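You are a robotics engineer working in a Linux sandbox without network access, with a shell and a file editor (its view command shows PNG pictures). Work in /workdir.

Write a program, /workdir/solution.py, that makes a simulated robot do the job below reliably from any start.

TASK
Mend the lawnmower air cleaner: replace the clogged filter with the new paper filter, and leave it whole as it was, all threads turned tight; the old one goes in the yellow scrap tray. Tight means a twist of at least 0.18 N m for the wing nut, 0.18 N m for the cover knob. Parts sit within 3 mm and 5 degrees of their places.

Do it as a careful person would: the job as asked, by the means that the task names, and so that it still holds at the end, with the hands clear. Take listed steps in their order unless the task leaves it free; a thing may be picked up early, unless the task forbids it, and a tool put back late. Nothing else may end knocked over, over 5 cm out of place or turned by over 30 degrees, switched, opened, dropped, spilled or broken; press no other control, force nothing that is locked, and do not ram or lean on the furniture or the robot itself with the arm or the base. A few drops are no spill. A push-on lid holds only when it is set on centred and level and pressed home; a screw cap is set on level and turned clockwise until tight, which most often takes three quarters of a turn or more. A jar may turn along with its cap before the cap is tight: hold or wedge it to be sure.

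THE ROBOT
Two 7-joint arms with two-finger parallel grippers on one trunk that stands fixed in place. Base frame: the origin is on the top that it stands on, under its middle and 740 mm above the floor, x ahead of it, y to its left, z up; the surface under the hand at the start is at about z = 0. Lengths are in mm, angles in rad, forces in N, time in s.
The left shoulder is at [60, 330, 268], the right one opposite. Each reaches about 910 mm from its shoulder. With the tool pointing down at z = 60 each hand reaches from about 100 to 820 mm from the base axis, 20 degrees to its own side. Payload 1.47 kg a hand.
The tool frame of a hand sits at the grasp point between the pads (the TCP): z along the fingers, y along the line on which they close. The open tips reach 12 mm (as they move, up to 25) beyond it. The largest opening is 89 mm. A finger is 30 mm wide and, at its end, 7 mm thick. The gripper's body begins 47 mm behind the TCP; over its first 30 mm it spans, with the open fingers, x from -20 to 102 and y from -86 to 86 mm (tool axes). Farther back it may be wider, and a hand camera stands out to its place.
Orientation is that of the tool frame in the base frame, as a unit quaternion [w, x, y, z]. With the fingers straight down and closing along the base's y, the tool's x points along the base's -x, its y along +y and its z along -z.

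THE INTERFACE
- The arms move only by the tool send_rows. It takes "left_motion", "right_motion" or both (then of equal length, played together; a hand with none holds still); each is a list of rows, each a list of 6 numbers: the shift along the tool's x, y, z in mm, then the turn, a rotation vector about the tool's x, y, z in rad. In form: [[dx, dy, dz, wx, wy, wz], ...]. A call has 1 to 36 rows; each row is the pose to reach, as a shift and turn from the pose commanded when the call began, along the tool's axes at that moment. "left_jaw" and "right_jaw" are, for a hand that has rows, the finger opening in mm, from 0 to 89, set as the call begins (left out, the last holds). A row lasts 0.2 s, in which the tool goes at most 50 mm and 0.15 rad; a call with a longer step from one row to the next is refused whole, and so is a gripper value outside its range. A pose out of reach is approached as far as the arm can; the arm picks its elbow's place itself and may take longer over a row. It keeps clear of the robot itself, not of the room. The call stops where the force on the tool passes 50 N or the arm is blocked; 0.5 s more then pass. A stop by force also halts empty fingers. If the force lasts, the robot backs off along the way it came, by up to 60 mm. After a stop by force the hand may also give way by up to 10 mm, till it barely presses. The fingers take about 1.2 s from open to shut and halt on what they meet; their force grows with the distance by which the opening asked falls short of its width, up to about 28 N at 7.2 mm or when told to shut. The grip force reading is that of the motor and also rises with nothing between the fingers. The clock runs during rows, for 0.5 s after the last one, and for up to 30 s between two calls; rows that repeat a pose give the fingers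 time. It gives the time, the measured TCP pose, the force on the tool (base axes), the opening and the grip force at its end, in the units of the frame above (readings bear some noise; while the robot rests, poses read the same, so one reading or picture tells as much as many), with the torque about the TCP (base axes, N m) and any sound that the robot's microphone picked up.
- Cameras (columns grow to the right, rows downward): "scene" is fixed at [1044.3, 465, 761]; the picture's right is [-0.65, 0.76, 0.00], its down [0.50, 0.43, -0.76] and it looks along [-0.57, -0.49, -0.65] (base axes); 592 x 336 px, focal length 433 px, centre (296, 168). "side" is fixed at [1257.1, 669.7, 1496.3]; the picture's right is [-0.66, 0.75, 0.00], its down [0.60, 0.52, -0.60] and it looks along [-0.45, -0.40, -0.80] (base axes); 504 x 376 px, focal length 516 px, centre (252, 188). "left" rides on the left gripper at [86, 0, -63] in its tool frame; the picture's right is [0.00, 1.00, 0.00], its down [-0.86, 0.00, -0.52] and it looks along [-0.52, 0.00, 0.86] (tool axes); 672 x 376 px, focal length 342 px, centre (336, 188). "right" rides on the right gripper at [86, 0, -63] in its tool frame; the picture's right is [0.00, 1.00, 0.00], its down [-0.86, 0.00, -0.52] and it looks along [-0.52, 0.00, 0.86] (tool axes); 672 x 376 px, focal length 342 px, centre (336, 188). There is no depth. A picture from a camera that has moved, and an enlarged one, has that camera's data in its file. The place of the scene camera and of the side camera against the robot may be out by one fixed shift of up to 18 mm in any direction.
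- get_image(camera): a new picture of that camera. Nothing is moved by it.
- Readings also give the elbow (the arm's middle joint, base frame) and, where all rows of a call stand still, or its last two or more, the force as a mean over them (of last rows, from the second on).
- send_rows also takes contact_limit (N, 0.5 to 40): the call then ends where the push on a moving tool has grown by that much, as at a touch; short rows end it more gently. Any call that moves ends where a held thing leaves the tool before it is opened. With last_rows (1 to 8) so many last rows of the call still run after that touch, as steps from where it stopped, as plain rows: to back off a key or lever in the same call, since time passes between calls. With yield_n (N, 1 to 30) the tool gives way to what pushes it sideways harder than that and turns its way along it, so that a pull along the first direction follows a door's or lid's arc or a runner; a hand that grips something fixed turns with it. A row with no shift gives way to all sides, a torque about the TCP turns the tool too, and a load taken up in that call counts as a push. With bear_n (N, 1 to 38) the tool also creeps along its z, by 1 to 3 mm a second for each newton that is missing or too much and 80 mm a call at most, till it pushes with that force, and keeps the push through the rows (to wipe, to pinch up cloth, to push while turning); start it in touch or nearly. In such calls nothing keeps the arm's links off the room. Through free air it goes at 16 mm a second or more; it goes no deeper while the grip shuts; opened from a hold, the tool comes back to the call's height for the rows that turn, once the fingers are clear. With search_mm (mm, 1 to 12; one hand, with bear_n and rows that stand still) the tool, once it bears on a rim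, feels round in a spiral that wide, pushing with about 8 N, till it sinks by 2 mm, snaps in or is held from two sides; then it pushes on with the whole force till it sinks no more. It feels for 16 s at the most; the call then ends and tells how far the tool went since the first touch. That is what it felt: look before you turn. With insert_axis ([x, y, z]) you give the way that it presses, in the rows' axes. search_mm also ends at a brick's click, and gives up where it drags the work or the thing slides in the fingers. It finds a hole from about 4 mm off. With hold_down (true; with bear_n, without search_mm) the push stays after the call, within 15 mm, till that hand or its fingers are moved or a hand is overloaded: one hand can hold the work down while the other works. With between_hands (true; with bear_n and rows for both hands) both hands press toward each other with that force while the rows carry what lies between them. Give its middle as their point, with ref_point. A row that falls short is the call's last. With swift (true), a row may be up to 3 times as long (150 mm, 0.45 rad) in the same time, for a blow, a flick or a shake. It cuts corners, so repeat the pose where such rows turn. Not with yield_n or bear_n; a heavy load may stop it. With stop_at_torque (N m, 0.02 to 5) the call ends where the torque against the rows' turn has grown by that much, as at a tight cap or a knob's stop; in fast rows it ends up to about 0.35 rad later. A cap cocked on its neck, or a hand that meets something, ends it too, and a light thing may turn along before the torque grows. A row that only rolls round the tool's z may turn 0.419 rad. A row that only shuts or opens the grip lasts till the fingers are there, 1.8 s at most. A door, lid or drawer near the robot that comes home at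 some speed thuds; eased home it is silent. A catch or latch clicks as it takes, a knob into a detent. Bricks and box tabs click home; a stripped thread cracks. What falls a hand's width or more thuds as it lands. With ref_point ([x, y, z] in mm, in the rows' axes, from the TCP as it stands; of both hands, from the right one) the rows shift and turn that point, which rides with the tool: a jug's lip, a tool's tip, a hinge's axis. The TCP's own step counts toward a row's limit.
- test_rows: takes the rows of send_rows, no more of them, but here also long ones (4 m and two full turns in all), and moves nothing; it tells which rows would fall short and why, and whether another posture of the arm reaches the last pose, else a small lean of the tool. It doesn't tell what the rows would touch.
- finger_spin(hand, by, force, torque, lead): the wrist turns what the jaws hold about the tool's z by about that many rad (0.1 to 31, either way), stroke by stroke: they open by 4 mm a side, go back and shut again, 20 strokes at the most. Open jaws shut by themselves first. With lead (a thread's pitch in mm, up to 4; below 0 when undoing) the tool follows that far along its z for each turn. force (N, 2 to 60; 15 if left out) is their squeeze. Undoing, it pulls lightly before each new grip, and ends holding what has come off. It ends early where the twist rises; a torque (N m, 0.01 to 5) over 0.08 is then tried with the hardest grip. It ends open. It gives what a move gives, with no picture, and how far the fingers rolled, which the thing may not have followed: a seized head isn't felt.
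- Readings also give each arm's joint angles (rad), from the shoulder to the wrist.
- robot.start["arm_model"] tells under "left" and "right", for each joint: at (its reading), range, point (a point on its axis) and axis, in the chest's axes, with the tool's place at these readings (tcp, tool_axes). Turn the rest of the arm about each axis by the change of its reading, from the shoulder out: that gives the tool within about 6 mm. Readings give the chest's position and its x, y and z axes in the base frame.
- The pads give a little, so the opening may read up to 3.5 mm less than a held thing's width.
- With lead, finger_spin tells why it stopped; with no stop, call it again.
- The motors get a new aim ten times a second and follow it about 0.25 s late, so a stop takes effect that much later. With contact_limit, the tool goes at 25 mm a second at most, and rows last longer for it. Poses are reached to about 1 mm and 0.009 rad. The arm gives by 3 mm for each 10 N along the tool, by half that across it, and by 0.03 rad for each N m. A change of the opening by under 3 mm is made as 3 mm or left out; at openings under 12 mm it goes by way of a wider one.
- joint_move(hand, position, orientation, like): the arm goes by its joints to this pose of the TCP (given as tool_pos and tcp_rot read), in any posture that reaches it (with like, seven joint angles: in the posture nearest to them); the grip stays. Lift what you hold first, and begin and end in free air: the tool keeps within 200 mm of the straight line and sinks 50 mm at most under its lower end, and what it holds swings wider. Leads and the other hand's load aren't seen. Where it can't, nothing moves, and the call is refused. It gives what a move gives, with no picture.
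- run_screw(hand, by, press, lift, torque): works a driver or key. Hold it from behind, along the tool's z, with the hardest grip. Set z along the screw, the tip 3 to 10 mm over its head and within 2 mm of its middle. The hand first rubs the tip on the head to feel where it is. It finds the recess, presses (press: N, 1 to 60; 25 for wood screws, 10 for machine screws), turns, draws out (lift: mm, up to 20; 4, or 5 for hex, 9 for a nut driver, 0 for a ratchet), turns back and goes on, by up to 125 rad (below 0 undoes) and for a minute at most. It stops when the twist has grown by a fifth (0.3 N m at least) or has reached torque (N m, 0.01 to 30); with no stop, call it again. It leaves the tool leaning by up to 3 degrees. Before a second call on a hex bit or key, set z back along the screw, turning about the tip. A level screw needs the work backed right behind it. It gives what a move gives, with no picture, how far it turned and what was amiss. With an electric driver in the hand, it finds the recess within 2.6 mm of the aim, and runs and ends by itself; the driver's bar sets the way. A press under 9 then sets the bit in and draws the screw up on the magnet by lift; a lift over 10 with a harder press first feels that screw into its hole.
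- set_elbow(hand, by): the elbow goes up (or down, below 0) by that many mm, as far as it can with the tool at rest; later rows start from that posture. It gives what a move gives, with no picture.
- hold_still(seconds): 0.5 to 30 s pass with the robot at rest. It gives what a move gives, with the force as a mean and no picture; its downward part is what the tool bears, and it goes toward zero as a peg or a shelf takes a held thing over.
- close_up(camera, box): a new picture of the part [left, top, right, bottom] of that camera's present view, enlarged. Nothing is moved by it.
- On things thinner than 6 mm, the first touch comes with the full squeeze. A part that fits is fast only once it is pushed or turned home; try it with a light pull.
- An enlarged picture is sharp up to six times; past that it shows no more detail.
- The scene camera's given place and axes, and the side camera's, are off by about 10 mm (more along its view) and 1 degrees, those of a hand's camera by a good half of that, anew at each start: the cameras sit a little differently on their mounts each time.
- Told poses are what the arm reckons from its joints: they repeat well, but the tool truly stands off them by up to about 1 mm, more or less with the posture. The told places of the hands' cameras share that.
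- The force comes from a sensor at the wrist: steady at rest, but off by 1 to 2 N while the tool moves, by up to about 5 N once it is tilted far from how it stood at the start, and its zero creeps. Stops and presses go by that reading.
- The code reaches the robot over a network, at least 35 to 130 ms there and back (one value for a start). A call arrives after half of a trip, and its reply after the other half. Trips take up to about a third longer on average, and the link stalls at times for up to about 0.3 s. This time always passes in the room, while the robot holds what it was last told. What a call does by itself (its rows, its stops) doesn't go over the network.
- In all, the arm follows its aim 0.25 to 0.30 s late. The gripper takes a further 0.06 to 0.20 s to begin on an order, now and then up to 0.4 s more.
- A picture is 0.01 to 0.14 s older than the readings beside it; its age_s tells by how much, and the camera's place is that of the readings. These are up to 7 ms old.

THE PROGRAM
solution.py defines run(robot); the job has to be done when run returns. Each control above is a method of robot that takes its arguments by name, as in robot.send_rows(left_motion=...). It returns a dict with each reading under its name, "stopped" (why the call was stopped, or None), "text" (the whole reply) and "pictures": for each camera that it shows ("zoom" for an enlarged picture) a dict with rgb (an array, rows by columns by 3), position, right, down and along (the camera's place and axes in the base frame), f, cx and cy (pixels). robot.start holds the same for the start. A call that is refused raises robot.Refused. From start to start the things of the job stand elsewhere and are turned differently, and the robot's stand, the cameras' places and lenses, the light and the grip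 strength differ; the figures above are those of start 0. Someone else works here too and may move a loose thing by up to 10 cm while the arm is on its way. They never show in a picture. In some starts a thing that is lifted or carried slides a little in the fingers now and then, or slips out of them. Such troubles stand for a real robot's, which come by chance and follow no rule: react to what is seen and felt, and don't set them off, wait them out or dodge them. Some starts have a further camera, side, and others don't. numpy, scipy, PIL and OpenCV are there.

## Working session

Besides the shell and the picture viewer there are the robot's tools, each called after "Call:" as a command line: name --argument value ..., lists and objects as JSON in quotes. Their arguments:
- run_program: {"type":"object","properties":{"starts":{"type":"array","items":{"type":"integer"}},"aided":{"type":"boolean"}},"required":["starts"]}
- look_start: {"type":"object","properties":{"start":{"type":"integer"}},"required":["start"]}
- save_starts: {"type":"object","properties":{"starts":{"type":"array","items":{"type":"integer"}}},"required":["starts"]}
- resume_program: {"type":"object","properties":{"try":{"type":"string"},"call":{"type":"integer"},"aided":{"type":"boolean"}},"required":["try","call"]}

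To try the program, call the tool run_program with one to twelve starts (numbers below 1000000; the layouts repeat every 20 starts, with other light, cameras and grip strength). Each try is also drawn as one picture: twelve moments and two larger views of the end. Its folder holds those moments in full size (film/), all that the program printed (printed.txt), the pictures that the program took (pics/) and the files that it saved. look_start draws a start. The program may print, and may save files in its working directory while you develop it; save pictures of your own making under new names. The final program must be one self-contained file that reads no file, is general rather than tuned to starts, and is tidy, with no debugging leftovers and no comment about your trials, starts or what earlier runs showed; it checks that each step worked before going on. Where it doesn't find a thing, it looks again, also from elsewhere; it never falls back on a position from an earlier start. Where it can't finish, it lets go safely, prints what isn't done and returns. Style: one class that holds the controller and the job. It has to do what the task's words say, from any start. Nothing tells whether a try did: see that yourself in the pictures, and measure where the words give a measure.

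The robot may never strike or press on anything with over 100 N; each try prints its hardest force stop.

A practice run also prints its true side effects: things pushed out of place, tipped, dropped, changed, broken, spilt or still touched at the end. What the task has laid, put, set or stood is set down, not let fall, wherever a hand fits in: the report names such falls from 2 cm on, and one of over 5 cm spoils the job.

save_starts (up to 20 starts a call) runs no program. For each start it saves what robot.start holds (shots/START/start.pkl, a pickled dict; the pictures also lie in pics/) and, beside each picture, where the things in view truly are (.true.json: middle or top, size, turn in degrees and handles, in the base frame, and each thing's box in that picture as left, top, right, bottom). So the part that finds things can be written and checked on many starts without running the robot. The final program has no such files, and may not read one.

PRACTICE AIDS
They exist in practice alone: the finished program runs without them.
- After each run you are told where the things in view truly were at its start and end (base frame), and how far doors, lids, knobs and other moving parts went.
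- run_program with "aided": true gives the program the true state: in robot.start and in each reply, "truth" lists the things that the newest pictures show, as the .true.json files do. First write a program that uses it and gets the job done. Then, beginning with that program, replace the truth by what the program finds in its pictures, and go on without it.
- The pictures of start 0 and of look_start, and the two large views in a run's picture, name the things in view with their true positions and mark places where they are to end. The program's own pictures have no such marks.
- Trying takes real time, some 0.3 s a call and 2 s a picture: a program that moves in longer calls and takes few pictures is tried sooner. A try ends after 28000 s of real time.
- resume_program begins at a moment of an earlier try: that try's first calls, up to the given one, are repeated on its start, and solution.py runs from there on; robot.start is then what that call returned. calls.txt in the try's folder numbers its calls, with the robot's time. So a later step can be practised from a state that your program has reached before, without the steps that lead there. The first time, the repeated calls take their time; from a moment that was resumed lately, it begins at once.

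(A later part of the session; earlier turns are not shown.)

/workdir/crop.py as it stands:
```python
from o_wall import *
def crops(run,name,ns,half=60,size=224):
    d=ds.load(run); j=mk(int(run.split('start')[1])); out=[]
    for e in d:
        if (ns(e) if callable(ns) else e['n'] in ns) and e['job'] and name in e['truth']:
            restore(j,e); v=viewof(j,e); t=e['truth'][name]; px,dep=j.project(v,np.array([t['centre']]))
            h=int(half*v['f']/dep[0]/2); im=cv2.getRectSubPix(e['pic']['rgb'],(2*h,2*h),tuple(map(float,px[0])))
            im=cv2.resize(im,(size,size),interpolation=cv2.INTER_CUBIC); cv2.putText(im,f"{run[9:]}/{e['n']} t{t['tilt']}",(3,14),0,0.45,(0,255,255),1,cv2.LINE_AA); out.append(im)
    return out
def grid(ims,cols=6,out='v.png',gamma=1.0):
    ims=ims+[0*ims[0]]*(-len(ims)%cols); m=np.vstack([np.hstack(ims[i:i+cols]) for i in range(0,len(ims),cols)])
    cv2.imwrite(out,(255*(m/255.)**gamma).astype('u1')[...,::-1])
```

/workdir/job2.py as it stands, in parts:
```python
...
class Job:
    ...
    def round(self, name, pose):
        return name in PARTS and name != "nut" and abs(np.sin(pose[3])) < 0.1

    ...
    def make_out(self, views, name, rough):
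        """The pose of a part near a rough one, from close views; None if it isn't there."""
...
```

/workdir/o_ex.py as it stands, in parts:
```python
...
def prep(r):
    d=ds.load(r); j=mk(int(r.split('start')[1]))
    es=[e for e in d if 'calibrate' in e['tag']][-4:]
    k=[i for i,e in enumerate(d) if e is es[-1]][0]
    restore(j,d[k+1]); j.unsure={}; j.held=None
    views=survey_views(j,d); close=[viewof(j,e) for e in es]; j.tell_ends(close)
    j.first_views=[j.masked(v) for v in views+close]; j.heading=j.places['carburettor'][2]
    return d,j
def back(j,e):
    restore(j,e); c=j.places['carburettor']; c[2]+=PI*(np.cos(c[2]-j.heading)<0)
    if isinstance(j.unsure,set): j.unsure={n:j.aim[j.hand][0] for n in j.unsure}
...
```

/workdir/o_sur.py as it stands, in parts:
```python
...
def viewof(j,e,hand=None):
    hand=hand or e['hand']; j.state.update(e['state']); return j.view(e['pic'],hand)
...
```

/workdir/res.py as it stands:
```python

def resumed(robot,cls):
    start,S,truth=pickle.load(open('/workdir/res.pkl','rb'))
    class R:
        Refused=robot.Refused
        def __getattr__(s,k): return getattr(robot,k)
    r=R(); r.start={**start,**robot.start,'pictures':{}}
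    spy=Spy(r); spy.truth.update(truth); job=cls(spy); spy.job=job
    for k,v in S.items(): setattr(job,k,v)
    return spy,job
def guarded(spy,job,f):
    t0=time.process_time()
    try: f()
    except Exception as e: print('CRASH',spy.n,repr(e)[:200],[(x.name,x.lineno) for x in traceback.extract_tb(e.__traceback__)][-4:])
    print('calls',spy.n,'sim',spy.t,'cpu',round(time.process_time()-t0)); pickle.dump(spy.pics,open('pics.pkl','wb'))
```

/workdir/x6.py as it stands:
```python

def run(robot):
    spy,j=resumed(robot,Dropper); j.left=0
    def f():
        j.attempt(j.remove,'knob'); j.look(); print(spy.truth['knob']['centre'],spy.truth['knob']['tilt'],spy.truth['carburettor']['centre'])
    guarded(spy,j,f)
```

View /workdir/v.png

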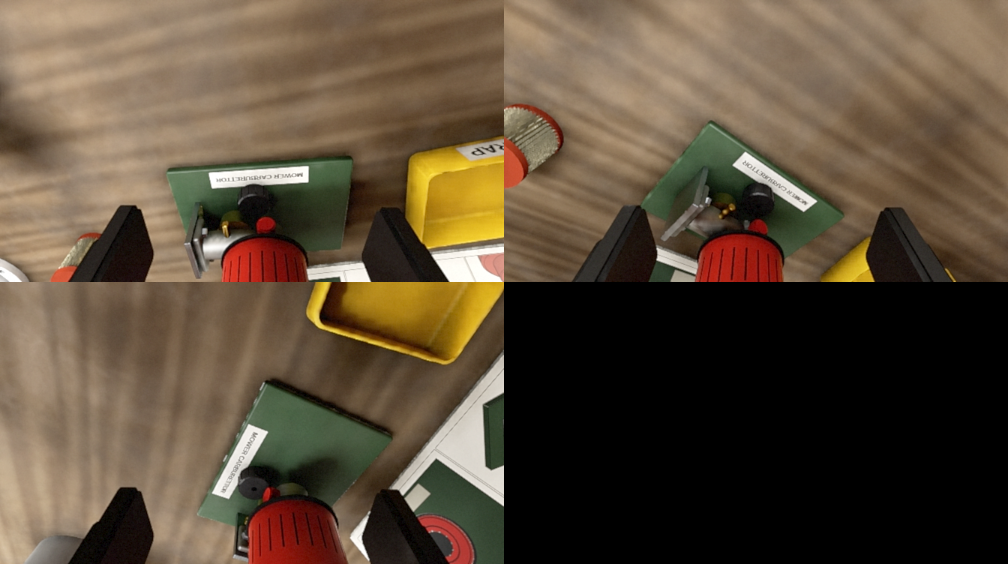

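```bash
cd /workdir && cat > t_hole.py <<'E'
from o_ex import *
import o_ex,io,contextlib
for r in sys.argv[1:]:
    d,j=prep(r); groups=[]; notes=[]; j.note=lambda *a: notes.append(a)
    for k,e in enumerate(d):
        if not(e['job'] and 'look_around' in e['tag']): continue
        if groups and groups[-1][0]==k-1 and len(groups[-1][1])<3 and e['n']-groups[-1][1][-1]['n']<12: groups[-1][0]=k; groups[-1][1].append(e)
        else: groups.append([k,[e]])
    for _,g in groups:
        t=g[-1]['truth']['knob']
        if 'knob' not in g[0]['job']['unsure'] or 30<t['tilt']<150 or np.linalg.norm(g[0]['job']['places']['knob'][:2]-t['centre'][:2])>40: continue
        views=[]
        for e in g: back(j,e); views.append(viewof(j,e))
        notes.clear(); j.make_out(views,'knob',j.places['knob']); print(t['tilt'],[np.sort(n[1]).round(2).tolist() for n in notes if n[0]=='hole'],end='; ')
E
(python t_hole.py 034_start12 034_start4 031_start1 031_start10 031_start12 028_start3 028_start9 > a.txt 2>&1 & python t_hole.py 031_start7 034_start9 034_start1 031_start4 031_start9 030_start3 030_start9 > b.txt 2>&1; wait); cat a.txt b.txt | tr ';' '\n' | sort -n | tr '\n' ';' | sed 's/0000000[0-9]*//g; s/9999999[0-9]*//g' | cut -c1-2500
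```

```text
 ; 0 [[0.0, 0.0, 0.00]]; 0 [[0.0, 0.0, 0.00]]; 0 [[0.0, 0.0, 0.00]]; 0 [[0.0, 0.0, 0.01]]; 0 [[0.0, 0.0, 0.0]]; 0 [[0.0, 0.0, 0.0]]; 0 [[0.0, 0.00, 0.10]]; 0 [[0.0, 0.01, 0.05]]; 0 [[0.0, 0.02, 0.07]]; 0 [[0.0, 0.02]]; 0 [[0.0, 0.03, 0.05]]; 0 [[0.0, 0.03, 0.05999999865889549]]; 0 [[0.0, 0.03, 0.10]]; 0 [[0.0, 0.05999999865889549, 0.07]]; 0 [[0.0, 0.05999999865889549, 0.11999999731779099]]; 0 [[0.0, 0.1599999964237213, 0.23000000417232513]]; 0 [[0.0, 0.17000000178813934, 0.2199999988079071]]; 0 [[0.01, 0.05, 0.05]]; 0 [[0.02, 0.03, 0.12999999523162842]]; 154 [[1.0399999618530273, 1.0499999523162842, 1.6699999570846558]]; 155 [[0.9399999976158142, 1.0499999523162842, 1.809999942779541]]; 180 [[0.4300000071525574, 0.6200000047683716, 2.2100000381469727]]; 180 [[0.9399999976158142, 1.3700000047683716, 2.2100000381469727]]; 180 [[0.9900000095367432, 1.1799999475479126, 2.059999942779541]]; 180 [[1.0099999904632568, 2.009999990463257, 2.0399999618530273]]; 180 [[1.159999966621399, 1.8799999952316284, 2.0]]; 180 [[1.5099999904632568, 1.8200000524520874]]; 180 [[1.5299999713897705, 1.659999966621399, 1.75]]; 180 [[1.5700000524520874, 1.6200000047683716, 2.1700000762939453]]; 180 [[1.600000023841858, 1.840000033378601, 2.640000104904175]]; 180 [[1.649999976158142, 2.390000104904175, 3.0]]; 180 [[1.6799999475479126, 1.7999999523162842]]; 180 [[1.6799999475479126, 2.059999942779541, 2.259999990463257]]; 180 [[1.7100000381469727, 2.380000114440918, 2.430000066757202]];180 [[0.7200000286102295, 1.1399999856948853, 2.3499999046325684]];
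```

```bash
cd /workdir && wc -l job2.py dbg2.py har2.py res.py x6.py && sed -n 1,420p job2.py
```

```text
 1308 job2.py
   74 dbg2.py
   42 har2.py
   15 res.py
    6 x6.py
 1445 total
"""Replace the filter of a lawnmower air cleaner.

Lengths are in mm and angles in rad. A thing's pose is (x, y, heading, tip, floor): where its middle
is, how it is turned, how far its axis is tipped from upright, and the height that it rests on.
A hand's roll is its turn about the tool's axis, counted from "camera pointing away from the shoulder".
"""
import contextlib
import itertools

import cv2
import numpy as np
from scipy.optimize import minimize
from scipy.spatial.transform import Rotation

PI = np.pi
UP = np.array([0.0, 0.0, 1.0])
DOWN = np.diag([1.0, -1.0, -1.0])
HANDS = ("left", "right")
OTHER = {"left": "right", "right": "left"}


def wrap(angle):
    return (angle + PI) % (2 * PI) - PI


def turn(heading, tip=0.0):
    """Rotation by tip about y, then by heading about z."""
    c, s, ct, st = np.cos(heading), np.sin(heading), np.cos(tip), np.sin(tip)
    return np.array([[c * ct, -s, c * st], [s * ct, c, s * st], [-st, 0, ct]])


def at(xy, z):
    return np.array([xy[0], xy[1], z], float)


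def lathe(*rings):
    """Points on a solid of revolution, from (radius, height) pairs."""
    a = np.linspace(0, 2 * PI, 32, endpoint=False)
    return np.concatenate([np.column_stack([r * np.cos(a), r * np.sin(a), 0 * a + z]) for r, z in rings])


def block(xs, ys, zs):
    return np.array([(x, y, z) for x in xs for y in ys for z in zs], float)


# seat: height of its foot on the carburettor; rest: how high over the seat it stops when merely put on the stud;
# width: where it is gripped for fitting; pitch: of its thread; tips: how far its axis can be from upright once it has fallen.
PARTS = {
    "old filter": dict(radius=28, height=52, seat=78, rest=0, width=56, opening=74, tips=[0.22, PI / 2]),
    "new filter": dict(radius=28, height=52, seat=78, rest=0, width=56, opening=78, tips=[0.22, PI / 2]),
    "nut": dict(radius=17, height=14, seat=130, rest=7.5, width=15.6, opening=46, pitch=1.25, tips=[PI / 2, -PI / 2, 2.29, PI]),
    "cover": dict(radius=38.5, height=82, seat=72, rest=0, width=47.6, opening=68, tips=[0.2, PI / 2, PI]),
    "knob": dict(radius=17, height=19, seat=154, rest=4.6, width=33.5, opening=48, pitch=1.0, tips=[0.42, PI / 2]),
}
# Ways to grip a part, the one for fitting it first: the jaws' directions, how high on it they pinch, and its width there.
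RING, ENDS = lathe((1, 0)), np.array([UP, -UP])
GRIPS = {
    "old filter": [(RING, 45, 56), (ENDS, 26, 52)],
    "new filter": [(RING, 41, 56), (ENDS, 26, 52)],
    "nut": [(RING[::16], 7, 15.6), (RING[8::16], 8, 34), (ENDS, 7, 14), (RING[2::4], 7, 32)],
    "cover": [(RING, 76, 47.6), (RING[::2], 20, 76.5), (RING[::2], 45, 76.5)],
    "knob": [(RING, 9.5, 33.5), (ENDS, 9.5, 19)],
}
STUD_TOP = 168
FINGER = 24  # from the TCP to the fingertips
CLEAR = 2.3  # how far the fingertips stay above what a low part stands on
TOPPLE = 0.95  # a low part that is let go more tipped than this does not fall upright
TIGHT = 0.32  # N m, well over the least that is asked
PLAIN_POSTURE = [0.5, -0.3, 0.0, 2.1, 0.0, 1.4, 0.0]  # joint angles: elbow up, fingers down

# What things look like: a colour, and convex pieces with how much of that colour each shows.
FILTER = [(1, lathe((28, 0), (28, 5))), (0, lathe((27, 5), (27, 46.2))), (1, lathe((28, 46.2), (28, 52))),
          (1, lathe((28, 52))), (0, lathe((4.4, 52.1))), (0, lathe((4.4, -0.1)))]
SHAPES = {
    "old filter": ("red", FILTER),
    "new filter": ("red", FILTER),
    "nut": ("grey", [(0.6, lathe((8.1, 0), (8.1, 6.7))), (1, lathe((8.1, 6.7))), (0.3, lathe((4.2, 6.8))),
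                     *[(value, block((-1.7, 1.7), (7 * s, 16.4 * s), zs))
                       for s in (-1, 1) for value, zs in ((0.6, (3, 12)), (1, (11.5, 12.6)))]]),
    "cover": ("red", [(1, lathe((38.1, 0), (38.1, 59), (35.3, 62.8))), (1, lathe((35.3, 62.8))),
                      (1, lathe((24.1, 62.8), (24.1, 80), (23.1, 82))), (1, lathe((23.1, 82))),
                      (0, lathe((3.4, 82.1))), (0, lathe((35.5, -0.1)))]),
    "knob": ("black", [(1, lathe((16.6, 0), (16.6, 16.7))), (1, lathe((16.6, 16.7), (3, 19)))]),
    "carburettor": ("green", [(1, block((-95, 95), (-69.5, 69.5), (0, 9.6))), (0, lathe((41, 70), (41, 76)))]),
    "stud": ("grey", [(0.6, lathe((r, low), (r, high)))
                      for r, low, high in ((4, 0, 48), (4, 52, 60), (2.5, 60, 76), (2.5, 76, 90))]),
    "tray": ("yellow", [(1, np.vstack([block((-70, 70), (-50, 50), [0]), block((-75, 75), (-55, 55), [35])]))]),
    "leaflet": ("white", [(1, np.vstack([block(np.linspace(-210, 210, 9), [141 * s - 96], [265 * s])
                                         for s in np.linspace(0, 1, 7)]))]),
}
CORNERS = {name: np.vstack([points for _, points in pieces]) for name, (_, pieces) in SHAPES.items()}
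CORNERS["nut"] = np.vstack([CORNERS["nut"], block((-2, 2), (-17, 17), [14])])
SIZES = {name: np.ptp(points, axis=0).max() for name, points in CORNERS.items()}
# The rest of the carburettor: bracket, barrel, bowl, filter base and stud; and the label on its plate.
PLATE = 12
BODY = [block((58, 76), (-29, 29), (PLATE, 72)), block((-15, 60), (-14, 14), (32, 68)), lathe((16, 14), (16, 40)) + (35, 0, 0),
        lathe((43, 68), (43, 78)), lathe((6, 78), (6, STUD_TOP))]
LABEL = block((-52, 52), (-68, -45), [PLATE])
MAST = [lathe((50, 0), (50, 90)), block((-115, 68), (-35, 35), (85, 105)), lathe(*[(22, z) for z in range(100, 700, 60)])]
BENCH = np.stack(np.meshgrid(np.arange(-150, 1000, 10.0), np.arange(-800, 800, 10.0), indexing="ij"), axis=-1)


class Job:
    """The controller and the job. A step that goes wrong raises RuntimeError and is tried again."""

    def __init__(self, robot):
        self.robot = robot
        self.state = dict(robot.start)
        chest = np.array(robot.start["chest position"])
        self.shoulder = {hand: chest + robot.start["arm_model"][hand]["point"][1] for hand in HANDS}
        self.aim = {hand: self.tool(hand) for hand in HANDS}  # the poses last commanded
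        self.mount = {hand: np.zeros(6) for hand in HANDS}  # each camera's shift and turn from its told place
        self.main = self.hand = "right"  # the hand that works on the stud, and the hand in use
        self.stack = ["old filter", "nut", "cover", "knob"]  # what is on the stud, from below
        self.places = {}  # poses of the other things
        self.unsure = {}  # parts that may have fallen or been pushed, and where they were then
        self.squeezing = False
        self.held = None
        self.width = 0.0  # the opening at which it is held
        self.grip = None  # the held part's foot and axes in the tool frame
        self.true_grip = False  # whether it is held as was meant, and not just somehow
        self.regrips = 0  # how often it has been set down to get that grip; other grips are tried as this grows
        self.released = {}  # the tool's orientation when each part was set down
        self.missed = []  # tool poses from which a part could not be seen, gripped or set down
        self.first_views = []  # the bench before any part was moved
        self.wood = np.zeros(BENCH.shape[:2])  # evidence that the bench is bare
        self.wall = np.zeros(2), 1000.0  # its normal and its distance from the origin

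    # ---- Arm geometry

    def tool(self, hand):
        w, x, y, z = self.state[hand + "_tcp_rot"]
        return np.array(self.state[hand + "_tool_pos"], float), Rotation.from_quat([x, y, z, w]).as_matrix()

    def azimuth(self, hand, p):
        return np.arctan2(p[..., 1] - self.shoulder[hand][1], p[..., 0] - self.shoulder[hand][0])

    def radius(self, hand, p):
        return np.linalg.norm(p[..., :2] - self.shoulder[hand][:2], axis=-1)

    def axes(self, hand, p, roll, z=-UP):
        x = turn(self.azimuth(hand, p - 200 * z) - roll)[:, 0]
        x = x - x @ z / (1 - z[2]) * (z - UP)
        return np.column_stack([x, np.cross(z, x), z])

    def roll(self, hand, p, R):
        x, z = R[..., 0], R[..., 2]
        level = x + x[..., 2:] / (1 - z[..., 2:]) * z
        return wrap(self.azimuth(hand, p - 200 * z) - np.arctan2(level[..., 1], level[..., 0]))

    def stretch(self, hand, p, z=-UP):
        """Distance from shoulder to wrist, which can be 649 at the most."""
        out = p - 247 * z - self.shoulder[hand]
        along = (out * z).sum(axis=-1)
        return np.hypot(np.sqrt(np.maximum((out ** 2).sum(axis=-1) - along ** 2, 0)) - 76, along)

    def tilt_for(self, hand, p):
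        """The least outward tilt with which the hand reaches p, or None."""
        for tilt in (0, 0.15, 0.3, 0.45, 0.6):
            if self.radius(hand, p) > 200 and self.stretch(hand, p, turn(self.azimuth(hand, p), -tilt) @ -UP) < 630:
                return tilt
        return None

    # ---- Free space

    def wall_gap(self, p):
        return self.wall[1] - p[..., :2] @ self.wall[0]

    def columns(self, but=None):
        """Obstacles as upright columns (x, y, radius, bottom, top)."""
        columns = [(0, 0, 48, 0, 90), (30, 0, 42, 85, 105), (-70, 0, 42, 0, 125), (0, 0, 20, 0, 900)]
        for hand in HANDS:
            columns += [(*self.shoulder[hand][:2], *size) for size in ((64, 0, 14), (56, 0, 900), (95, 170, 380))]
        for name, pose in self.places.items():
            if name == "leaflet":
                local = [(u, v, 14, 0, min(265, (v + 100) * 1.9))
                         for u in np.linspace(-200, 200, 17) for v in (-86, -66, -46, -20, 10, 45, 85)]
            elif name == "tray":
                local = [(u, v, 4, 0, 35) for u in np.linspace(-72, 72, 11) for v in np.linspace(-52, 52, 8)
                         if abs(u) > 70 or abs(v) > 50] + [(u, 0, 50, 0, 4) for u in (-22, 22)]
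            elif name == "carburettor":
                local = [(u, v, 25, 0, PLATE - 2) for u in (-72, -24, 24, 72) for v in (-47, 0, 47)]
                local += [(68, v, 10, 0, 72) for v in (-21, -7, 7, 21)] + [(52, 0, 18, 28, 68), (35, 0, 16, 0, 64), (35, -25, 10, 42, 52)]
                local += [(0, 0, 17, 30, 76), (0, -22, 9, 38, 54), (0, 0, 42, 68, 76), (0, 0, 8, 76, STUD_TOP)]
                local += [(0, 0, PARTS[n]["radius"], 72, PARTS[n]["seat"] + PARTS[n]["height"]) for n in self.stack if n != but]
            else:
                points = np.vstack(self.solids(name, pose))
                local = [(0, 0, np.linalg.norm(points[:, :2] - pose[:2], axis=1).max(), 0, points[:, 2].max())] * (name != but)
            columns += [(*(pose[:2] + turn(pose[2])[:2, :2] @ (u, v)), *size) for u, v, *size in local]
        return np.array(columns, float)

    def balls(self, opening, carried=False):
        """The hand, and what it carries, as balls (x, y, z, radius) in the tool frame."""
        gap, tip = opening / 2, 25 - 13 * (opening / 89) ** 3
        balls = [(0, 0, -125, 45), (0, 0, -185, 48), (0, 0, -247, 60), (86, 0, -66, 20), (55, 0, -85, 18), (-50, 0, -100, 27)]
        for s in (-1, 1):
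            balls += [(x, s * (gap + 3), tip - 6, 6) for x in (-9, 0, 9)] + [(x, s * (gap + 6), -3, 9) for x in (-7, 7)]
            balls += [(0, s * (gap + 11), -24, 16), (0, s * (gap + 21), -55, 20), (0, s * 25, -80, 32)]
        if carried:
            (foot, axes), r, h = self.grip, PARTS[self.held]["radius"], PARTS[self.held]["height"]
            points = np.vstack([lathe((0.6 * r, z))[::4] for z in (0.3 * r, h - 0.3 * r)] + [[0, 0, 0.3 * r]])
            balls += [(*point, 0.45 * r) for point in foot + points @ axes.T]
        return np.array(balls, float)

    def gaps(self, P, R, balls, columns):
        """For each tool pose and ball: its centre, and its distance from the nearest column."""
        centres = P[:, None] + np.einsum("nij,bj->nbi", R, balls[:, :3])
        x, y, z = centres.astype(np.float32).transpose(2, 0, 1)[..., None]
        cx, cy, r, bottom, top = columns.astype(np.float32).T
        across, above = np.hypot(x - cx, y - cy) - r, np.maximum(z - top, bottom - z)
        gap = np.hypot(np.maximum(across, 0), np.maximum(above, 0)) + np.minimum(np.maximum(across, above), 0)
        return centres, gap.min(axis=2) - balls[:, 3]

    def strain(self, hand, P, R, opening, but=None):
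        """A cost for each tool pose: near 0 if it is roomy and easy to reach, over 20 if it won't do."""
        balls = self.balls(opening)
        centres, gap = self.gaps(P, R, balls, self.columns(but))
        gap = np.minimum(gap, np.minimum(self.wall_gap(centres) + 10, 800 - abs(centres[..., 1])) - balls[:, 3])
        gap = np.where(balls[:, 2] < -40, np.minimum(gap, centres[..., 2] - balls[:, 3]) - 5, gap)
        cost = (2 * np.exp(-np.maximum(gap, -40) / 4) + 0.1 * np.exp(-np.maximum(gap, 0) / 30)).sum(axis=1)
        z, roll = R[..., 2], self.roll(hand, P, R)
        lean = np.arccos(np.clip(-z[:, 2], -1, 1))
        cost += lean + 100 * np.maximum(0, abs(roll) - 2.3 + 0.5 * np.minimum(lean, 0.6))
        cost += np.maximum(0, np.maximum(self.stretch(hand, P, z), self.stretch(hand, P - 50 * z, z)) - 632)
        cost += 0.5 * np.maximum(0, 200 - self.radius(hand, P - 247 * z))
        outward = (self.radius(hand, P) - self.radius(hand, P - 100 * z)) / 100
        cost += 4 * np.maximum(0, outward - 0.35) * (self.radius(hand, P) < 680)  # the wrist may flip over
        cost += 0.3 * np.maximum(0, 230 - self.radius(OTHER[hand], P - 247 * z))
        cost += 0.3 * np.maximum(0, 160 - self.radius(OTHER[hand], P + 86 * R[..., 0] - 63 * z))
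        for p, S in self.missed:
            cost += 6 * (np.linalg.norm(P - p, axis=1) < 40) * (np.einsum("nij,ij->n", R, S) > 2.9)
        return cost + 0.03 * abs(roll - self.roll(hand, *self.aim[hand]))

    def free_spots(self, name, hands):
        """A few (cost, place) pairs on the bare bench where these hands can set the part down."""
        grid, columns = BENCH.reshape(-1, 2), self.columns(name)
        room = np.linalg.norm(grid[:, None] - columns[:, :2], axis=2) - columns[:, 2] - 35 * (columns[:, 4] > 70)
        bare = 10 * cv2.distanceTransform((self.wood > 0.2).astype(np.uint8), cv2.DIST_L2, 5).ravel()
        room = np.minimum.reduce([room.min(axis=1), bare + 10, self.wall_gap(grid) - 120]) - PARTS[name]["radius"]
        cost = np.linalg.norm(grid - self.places["carburettor"][:2], axis=1) + 6 * np.maximum(0, 60 - room) + 30 * np.maximum(0, 25 - room)
        cost += 8 * np.maximum(0, 170 - grid[:, 0]) + 3 * np.maximum(0, abs(grid[:, 1]) - 330)
        for hand in hands:
            r = self.radius(hand, grid)
            cost += 5 * np.maximum(0, np.maximum(280 - r, r - 590))
            cost += 5 * np.maximum(0, 260 - self.radius(OTHER[hand], grid))
        spots = []
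        for _ in range(6):
            best = np.argmin(cost)
            spots.append((cost[best] / 150, at(grid[best], 0)))
            cost[np.linalg.norm(grid - grid[best], axis=1) < 70] = np.inf
        return [(cost - spots[0][0], spot) for cost, spot in spots]

    # ---- Moving

    def order(self, control, **arguments):
        reply = getattr(self.robot, control)(**arguments)
        self.state.update(reply)
        return reply

    def rows(self, poses):
        (p0, R0), rows = self.aim[self.hand], [np.zeros(6)]
        for p, R in poses:
            swing = Rotation.from_matrix(R0.T @ R).as_rotvec()
            if np.linalg.norm(swing - rows[-1][3:]) > PI:  # past half a turn: go on the same way round
                swing *= 1 - 2 * PI / np.linalg.norm(swing)
            rows.append(np.append(R0.T @ (p - p0), swing))
        return {self.hand + "_motion": np.round(rows[1:], 5).tolist()}

    def play(self, poses, jaw=None, **limits):
        """Take the hand in use through these poses; returns why it stopped short, or None."""
        steps = []
        for (p, R), (q, S) in zip([self.aim[self.hand]] + poses, poses):
            swing, shift = Rotation.from_matrix(R.T @ S).as_rotvec(), np.linalg.norm(q - p)
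            only_rolls = shift < 0.95 and np.linalg.norm(swing[:2]) < 0.03
            n = int(max(shift / 49, np.linalg.norm(swing) / (0.41 if only_rolls else 0.148))) + 1
            steps += [(p + (q - p) * i / n, R @ Rotation.from_rotvec(swing * i / n).as_matrix()) for i in range(1, n + 1)]
        if jaw is not None:
            limits[self.hand + "_jaw"], self.squeezing = float(jaw), jaw == 0
        for i in range(0, len(steps), 36):
            reply = self.order("send_rows", **self.rows(steps[i:i + 36]), **limits)
            p, R = steps[i:i + 36][-1]
            self.aim[self.hand] = at(p, self.tool(self.hand)[0][2]) if "bear_n" in limits else p, R
            if reply["stopped"] or "out of reach" in reply["text"]:
                self.aim[self.hand] = self.tool(self.hand)
                if "left the tool" in reply["text"]:
                    raise RuntimeError(f"the {self.held} slipped out of the fingers")
                return reply["stopped"] or "a pose was out of reach"
        return None

    def route(self, way, R, step):
        """Poses through the points of a way, turning to R on its longest level leg and keeping within reach."""
        hand = self.hand
        start, R0 = self.aim[hand]
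        ends = np.array([[self.roll(hand, start, R0), *R0[:, 2]], [self.roll(hand, way[-1], R), *R[:, 2]]])
        farthest = max(638, self.stretch(hand, start, R0[:, 2]) + 1, self.stretch(hand, way[-1], R[:, 2]) + 1)
        spans = [np.linalg.norm((b - a)[:2]) for a, b in zip([start] + way, way)]
        turning = int(np.argmax(spans)) if max(spans) > 5 else (len(way) - 1) // 2
        t, poses = np.linspace(0, 1, 100), []
        for leg, end in enumerate(way):
            line = start + np.outer(t, end - start)
            attitude = ends[0] + np.outer(np.clip(t + leg - turning, 0, 1), ends[1] - ends[0])
            roll, z = attitude[:, 0], attitude[:, 1:] / np.linalg.norm(attitude[:, 1:], axis=1)[:, None]
            for centre, keep in ((np.zeros(2), 190), (self.shoulder[OTHER[hand]][:2], 290), (self.shoulder[hand][:2], 300)):
                out = line[:, :2] - centre
                r = np.linalg.norm(out, axis=1)
                line[:, :2] += out * np.maximum(0, np.minimum(r[0] + t * (r[-1] - r[0]), keep) / r - 1)[:, None]
            for _ in range(3):
                line[:, :2] -= out / r[:, None] * np.maximum(0, self.stretch(hand, line, z) - farthest)[:, None]
            swing = np.hypot(np.diff(np.unwrap(self.azimuth(hand, line - 200 * z)) - roll), np.linalg.norm(np.diff(z, axis=0), axis=1))
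            limit = 0.38 if np.linalg.norm(end - start) < 2 and z[:, 2].max() < -0.9998 else 0.135
            rows = np.append(0, np.cumsum(np.maximum(np.linalg.norm(np.diff(line, axis=0), axis=1) / step, swing / limit) + 1e-9))
            n = int(np.ceil(rows[-1]))
            for done in np.append(np.arange(0.5, n), n) / n if n > 1 else [1]:
                v = np.array([np.interp(done * rows[-1], rows, c) for c in np.column_stack([line, roll, z]).T])
                poses.append((v[:3], self.axes(hand, v[:3], v[3], v[4:] / np.linalg.norm(v[4:]))))
            start = end
        return poses

    def travel(self, way, R=None, jaw=None, step=None):
        hand = self.hand
        poses = self.route(way, self.aim[hand][1] if R is None else R, step or (25 if self.held else 45))
        at_a_time = 8 if self.wall_gap(self.shoulder[hand]) < 450 else len(poses)
        for i in range(0, len(poses), at_a_time):
            self.mind_elbow()
            stop = self.play(poses[i:i + at_a_time], jaw)
            if stop:
                if "out of reach" in stop:
                    self.go_home()
                raise RuntimeError(stop)
        (p, R), (q, S) = self.aim[hand], self.tool(hand)
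        self.aim[hand] = p + 0.4 * (q - p), Rotation.from_rotvec(0.4 * Rotation.from_matrix(S @ R.T).as_rotvec()).as_matrix() @ R

    def mind_elbow(self):
        """Swing the elbow away from the wall when it has drifted near it."""
        hand, shoulder = self.hand, self.shoulder[self.hand]
        p, R = self.aim[hand]
        side = turn(self.azimuth(hand, p))[:, 1]
        side = side * np.sign(self.wall_gap(shoulder + side) - self.wall_gap(shoulder))
        wrist = p - 247 * R[:, 2] - shoulder
        for _ in range(3):
            elbow = np.array(self.state[hand + "_elbow"])
            away, bend = (elbow - shoulder) @ side, np.linalg.norm(np.cross(elbow - shoulder, wrist)) / np.linalg.norm(wrist)
            if self.wall_gap(elbow) > (220 if away < 0 else 280) or away > min(120, 0.7 * bend):
                return
            self.order("set_elbow", hand=hand, by=-30 if away > 0 else 60)

    def way_to(self, p, R, opening):
        """Up, across and down to p, as low as clears everything."""
        start = self.aim[self.hand][0]
        columns = self.columns(self.held)
        balls = self.balls(max(opening, self.state[self.hand + "_gripper_width"]), bool(self.held))
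        for z in np.arange(max(start[2], p[2]), 900, 12):
            way = [at(start, z)] * int(z > start[2] + 1) + [at(p, z)] + [p] * int(z > p[2] + 1)
            level = [pose for pose in self.route(way, R, 25) if pose[0][2] > z - 0.5]
            centres, gap = self.gaps(*map(np.array, zip(*level)), balls, columns[columns[:, 4] < 300])
            if np.minimum(gap, centres[..., 2] - balls[:, 3]).min() > 14:
                return way
        return [p]

    def hop(self, p, R, jaw=None):
        self.mind_wrist()
        if self.aim[self.hand][1][2, 2] > -0.88 and not self.reaches(p, R, 0):
            self.go_home()
        self.travel(self.way_to(p, R, jaw or 0), R, jaw)

    def mind_wrist(self):
        twist, bend = self.state[self.hand + "_joint angles"][4:6]
        if abs(twist) > 1.9 or bend < 0:
            self.go_home()

    def go_home(self):
        """Rise, and take the arm by its joints to a plain posture over the middle of the bench."""
        hand = self.hand
        (p, R), home = self.aim[hand], at(self.shoulder[hand][:2] * (0, 0.5) + (350, 0), 380)
        self.play(self.route([at(p, max(p[2], 330))], R, 30))
        x, y, z, w = Rotation.from_matrix(self.axes(hand, home, 0.0)).as_quat()
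        self.order("joint_move", hand=hand, position=home.tolist(), orientation=[w, x, y, z], like=PLAIN_POSTURE)
        self.aim[hand] = self.tool(hand)

    def reaches(self, p, R, back):
        """Whether the arm can hop to `back` mm short of this pose and go in from there."""
        poses = self.route(self.way_to(p - back * R[:, 2], R, 0) + [p], R, 45)
        poses = poses[::-(len(poses) // 36 + 1)][::-1]
        return "fall short" not in self.robot.test_rows(**self.rows(poses))["text"]

    def slide(self, target, limit, step=5):
        """Go straight to target, gently; returns whether something was touched on the way."""
        p, R = self.aim[self.hand]
        n = max(1, int(np.ceil(np.linalg.norm(target - p) / step)))
        stop = self.play([(p + (target - p) * i / n, R) for i in range(1, n + 1)], contact_limit=limit)
        if stop and "as was asked" not in stop:
            raise RuntimeError(stop)
        if stop:
            way = (target - p) / np.linalg.norm(target - p)
            self.aim[self.hand] = p + way * (way @ (self.tool(self.hand)[0] - p)), R
        return bool(stop)

    def twist(self, z, roll, step=0.38):
        """Poses that roll the hand on the stud's axis while it goes to height z."""
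        p, R = self.aim[self.hand]
        first, stud = self.roll(self.hand, p, R), self.places["carburettor"]
        n = max(1, int(np.ceil(abs(roll - first) / step)))
        return [(at(stud, p[2] + (z - p[2]) * i / n), self.axes(self.hand, at(stud, z), first + (roll - first) * i / n))
                for i in range(1, n + 1)]

    def jaws(self, opening):
        self.play([self.aim[self.hand]], opening)
        return self.state[self.hand + "_gripper_width"]

    def stow(self):
        """Put the hand in use out of the other one's way."""
        hand = self.hand
        side = np.sign(self.shoulder[hand][1])
        spots = [at(self.shoulder[hand] + r * turn(side * a)[:, 0], 400) for r in (340, 470) for a in np.arange(-0.4, 1.45, 0.2)]
        poses = [(p, self.axes(hand, p, roll)) for p in spots for roll in np.linspace(-2, 2, 9) if abs(p[1]) < 680]
        P, R = map(np.array, zip(*poses))
        cost = self.strain(hand, P, R, 89) + np.maximum(0, 190 - self.wall_gap(P)) / 10
        cost -= (np.linalg.norm(P[:, :2] - self.places["carburettor"][:2], axis=1) + self.radius(hand, P)) / 200
        self.hop(*poses[np.argmin(cost)], 89)
        if self.wall_gap(self.shoulder[hand]) > 450:
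```

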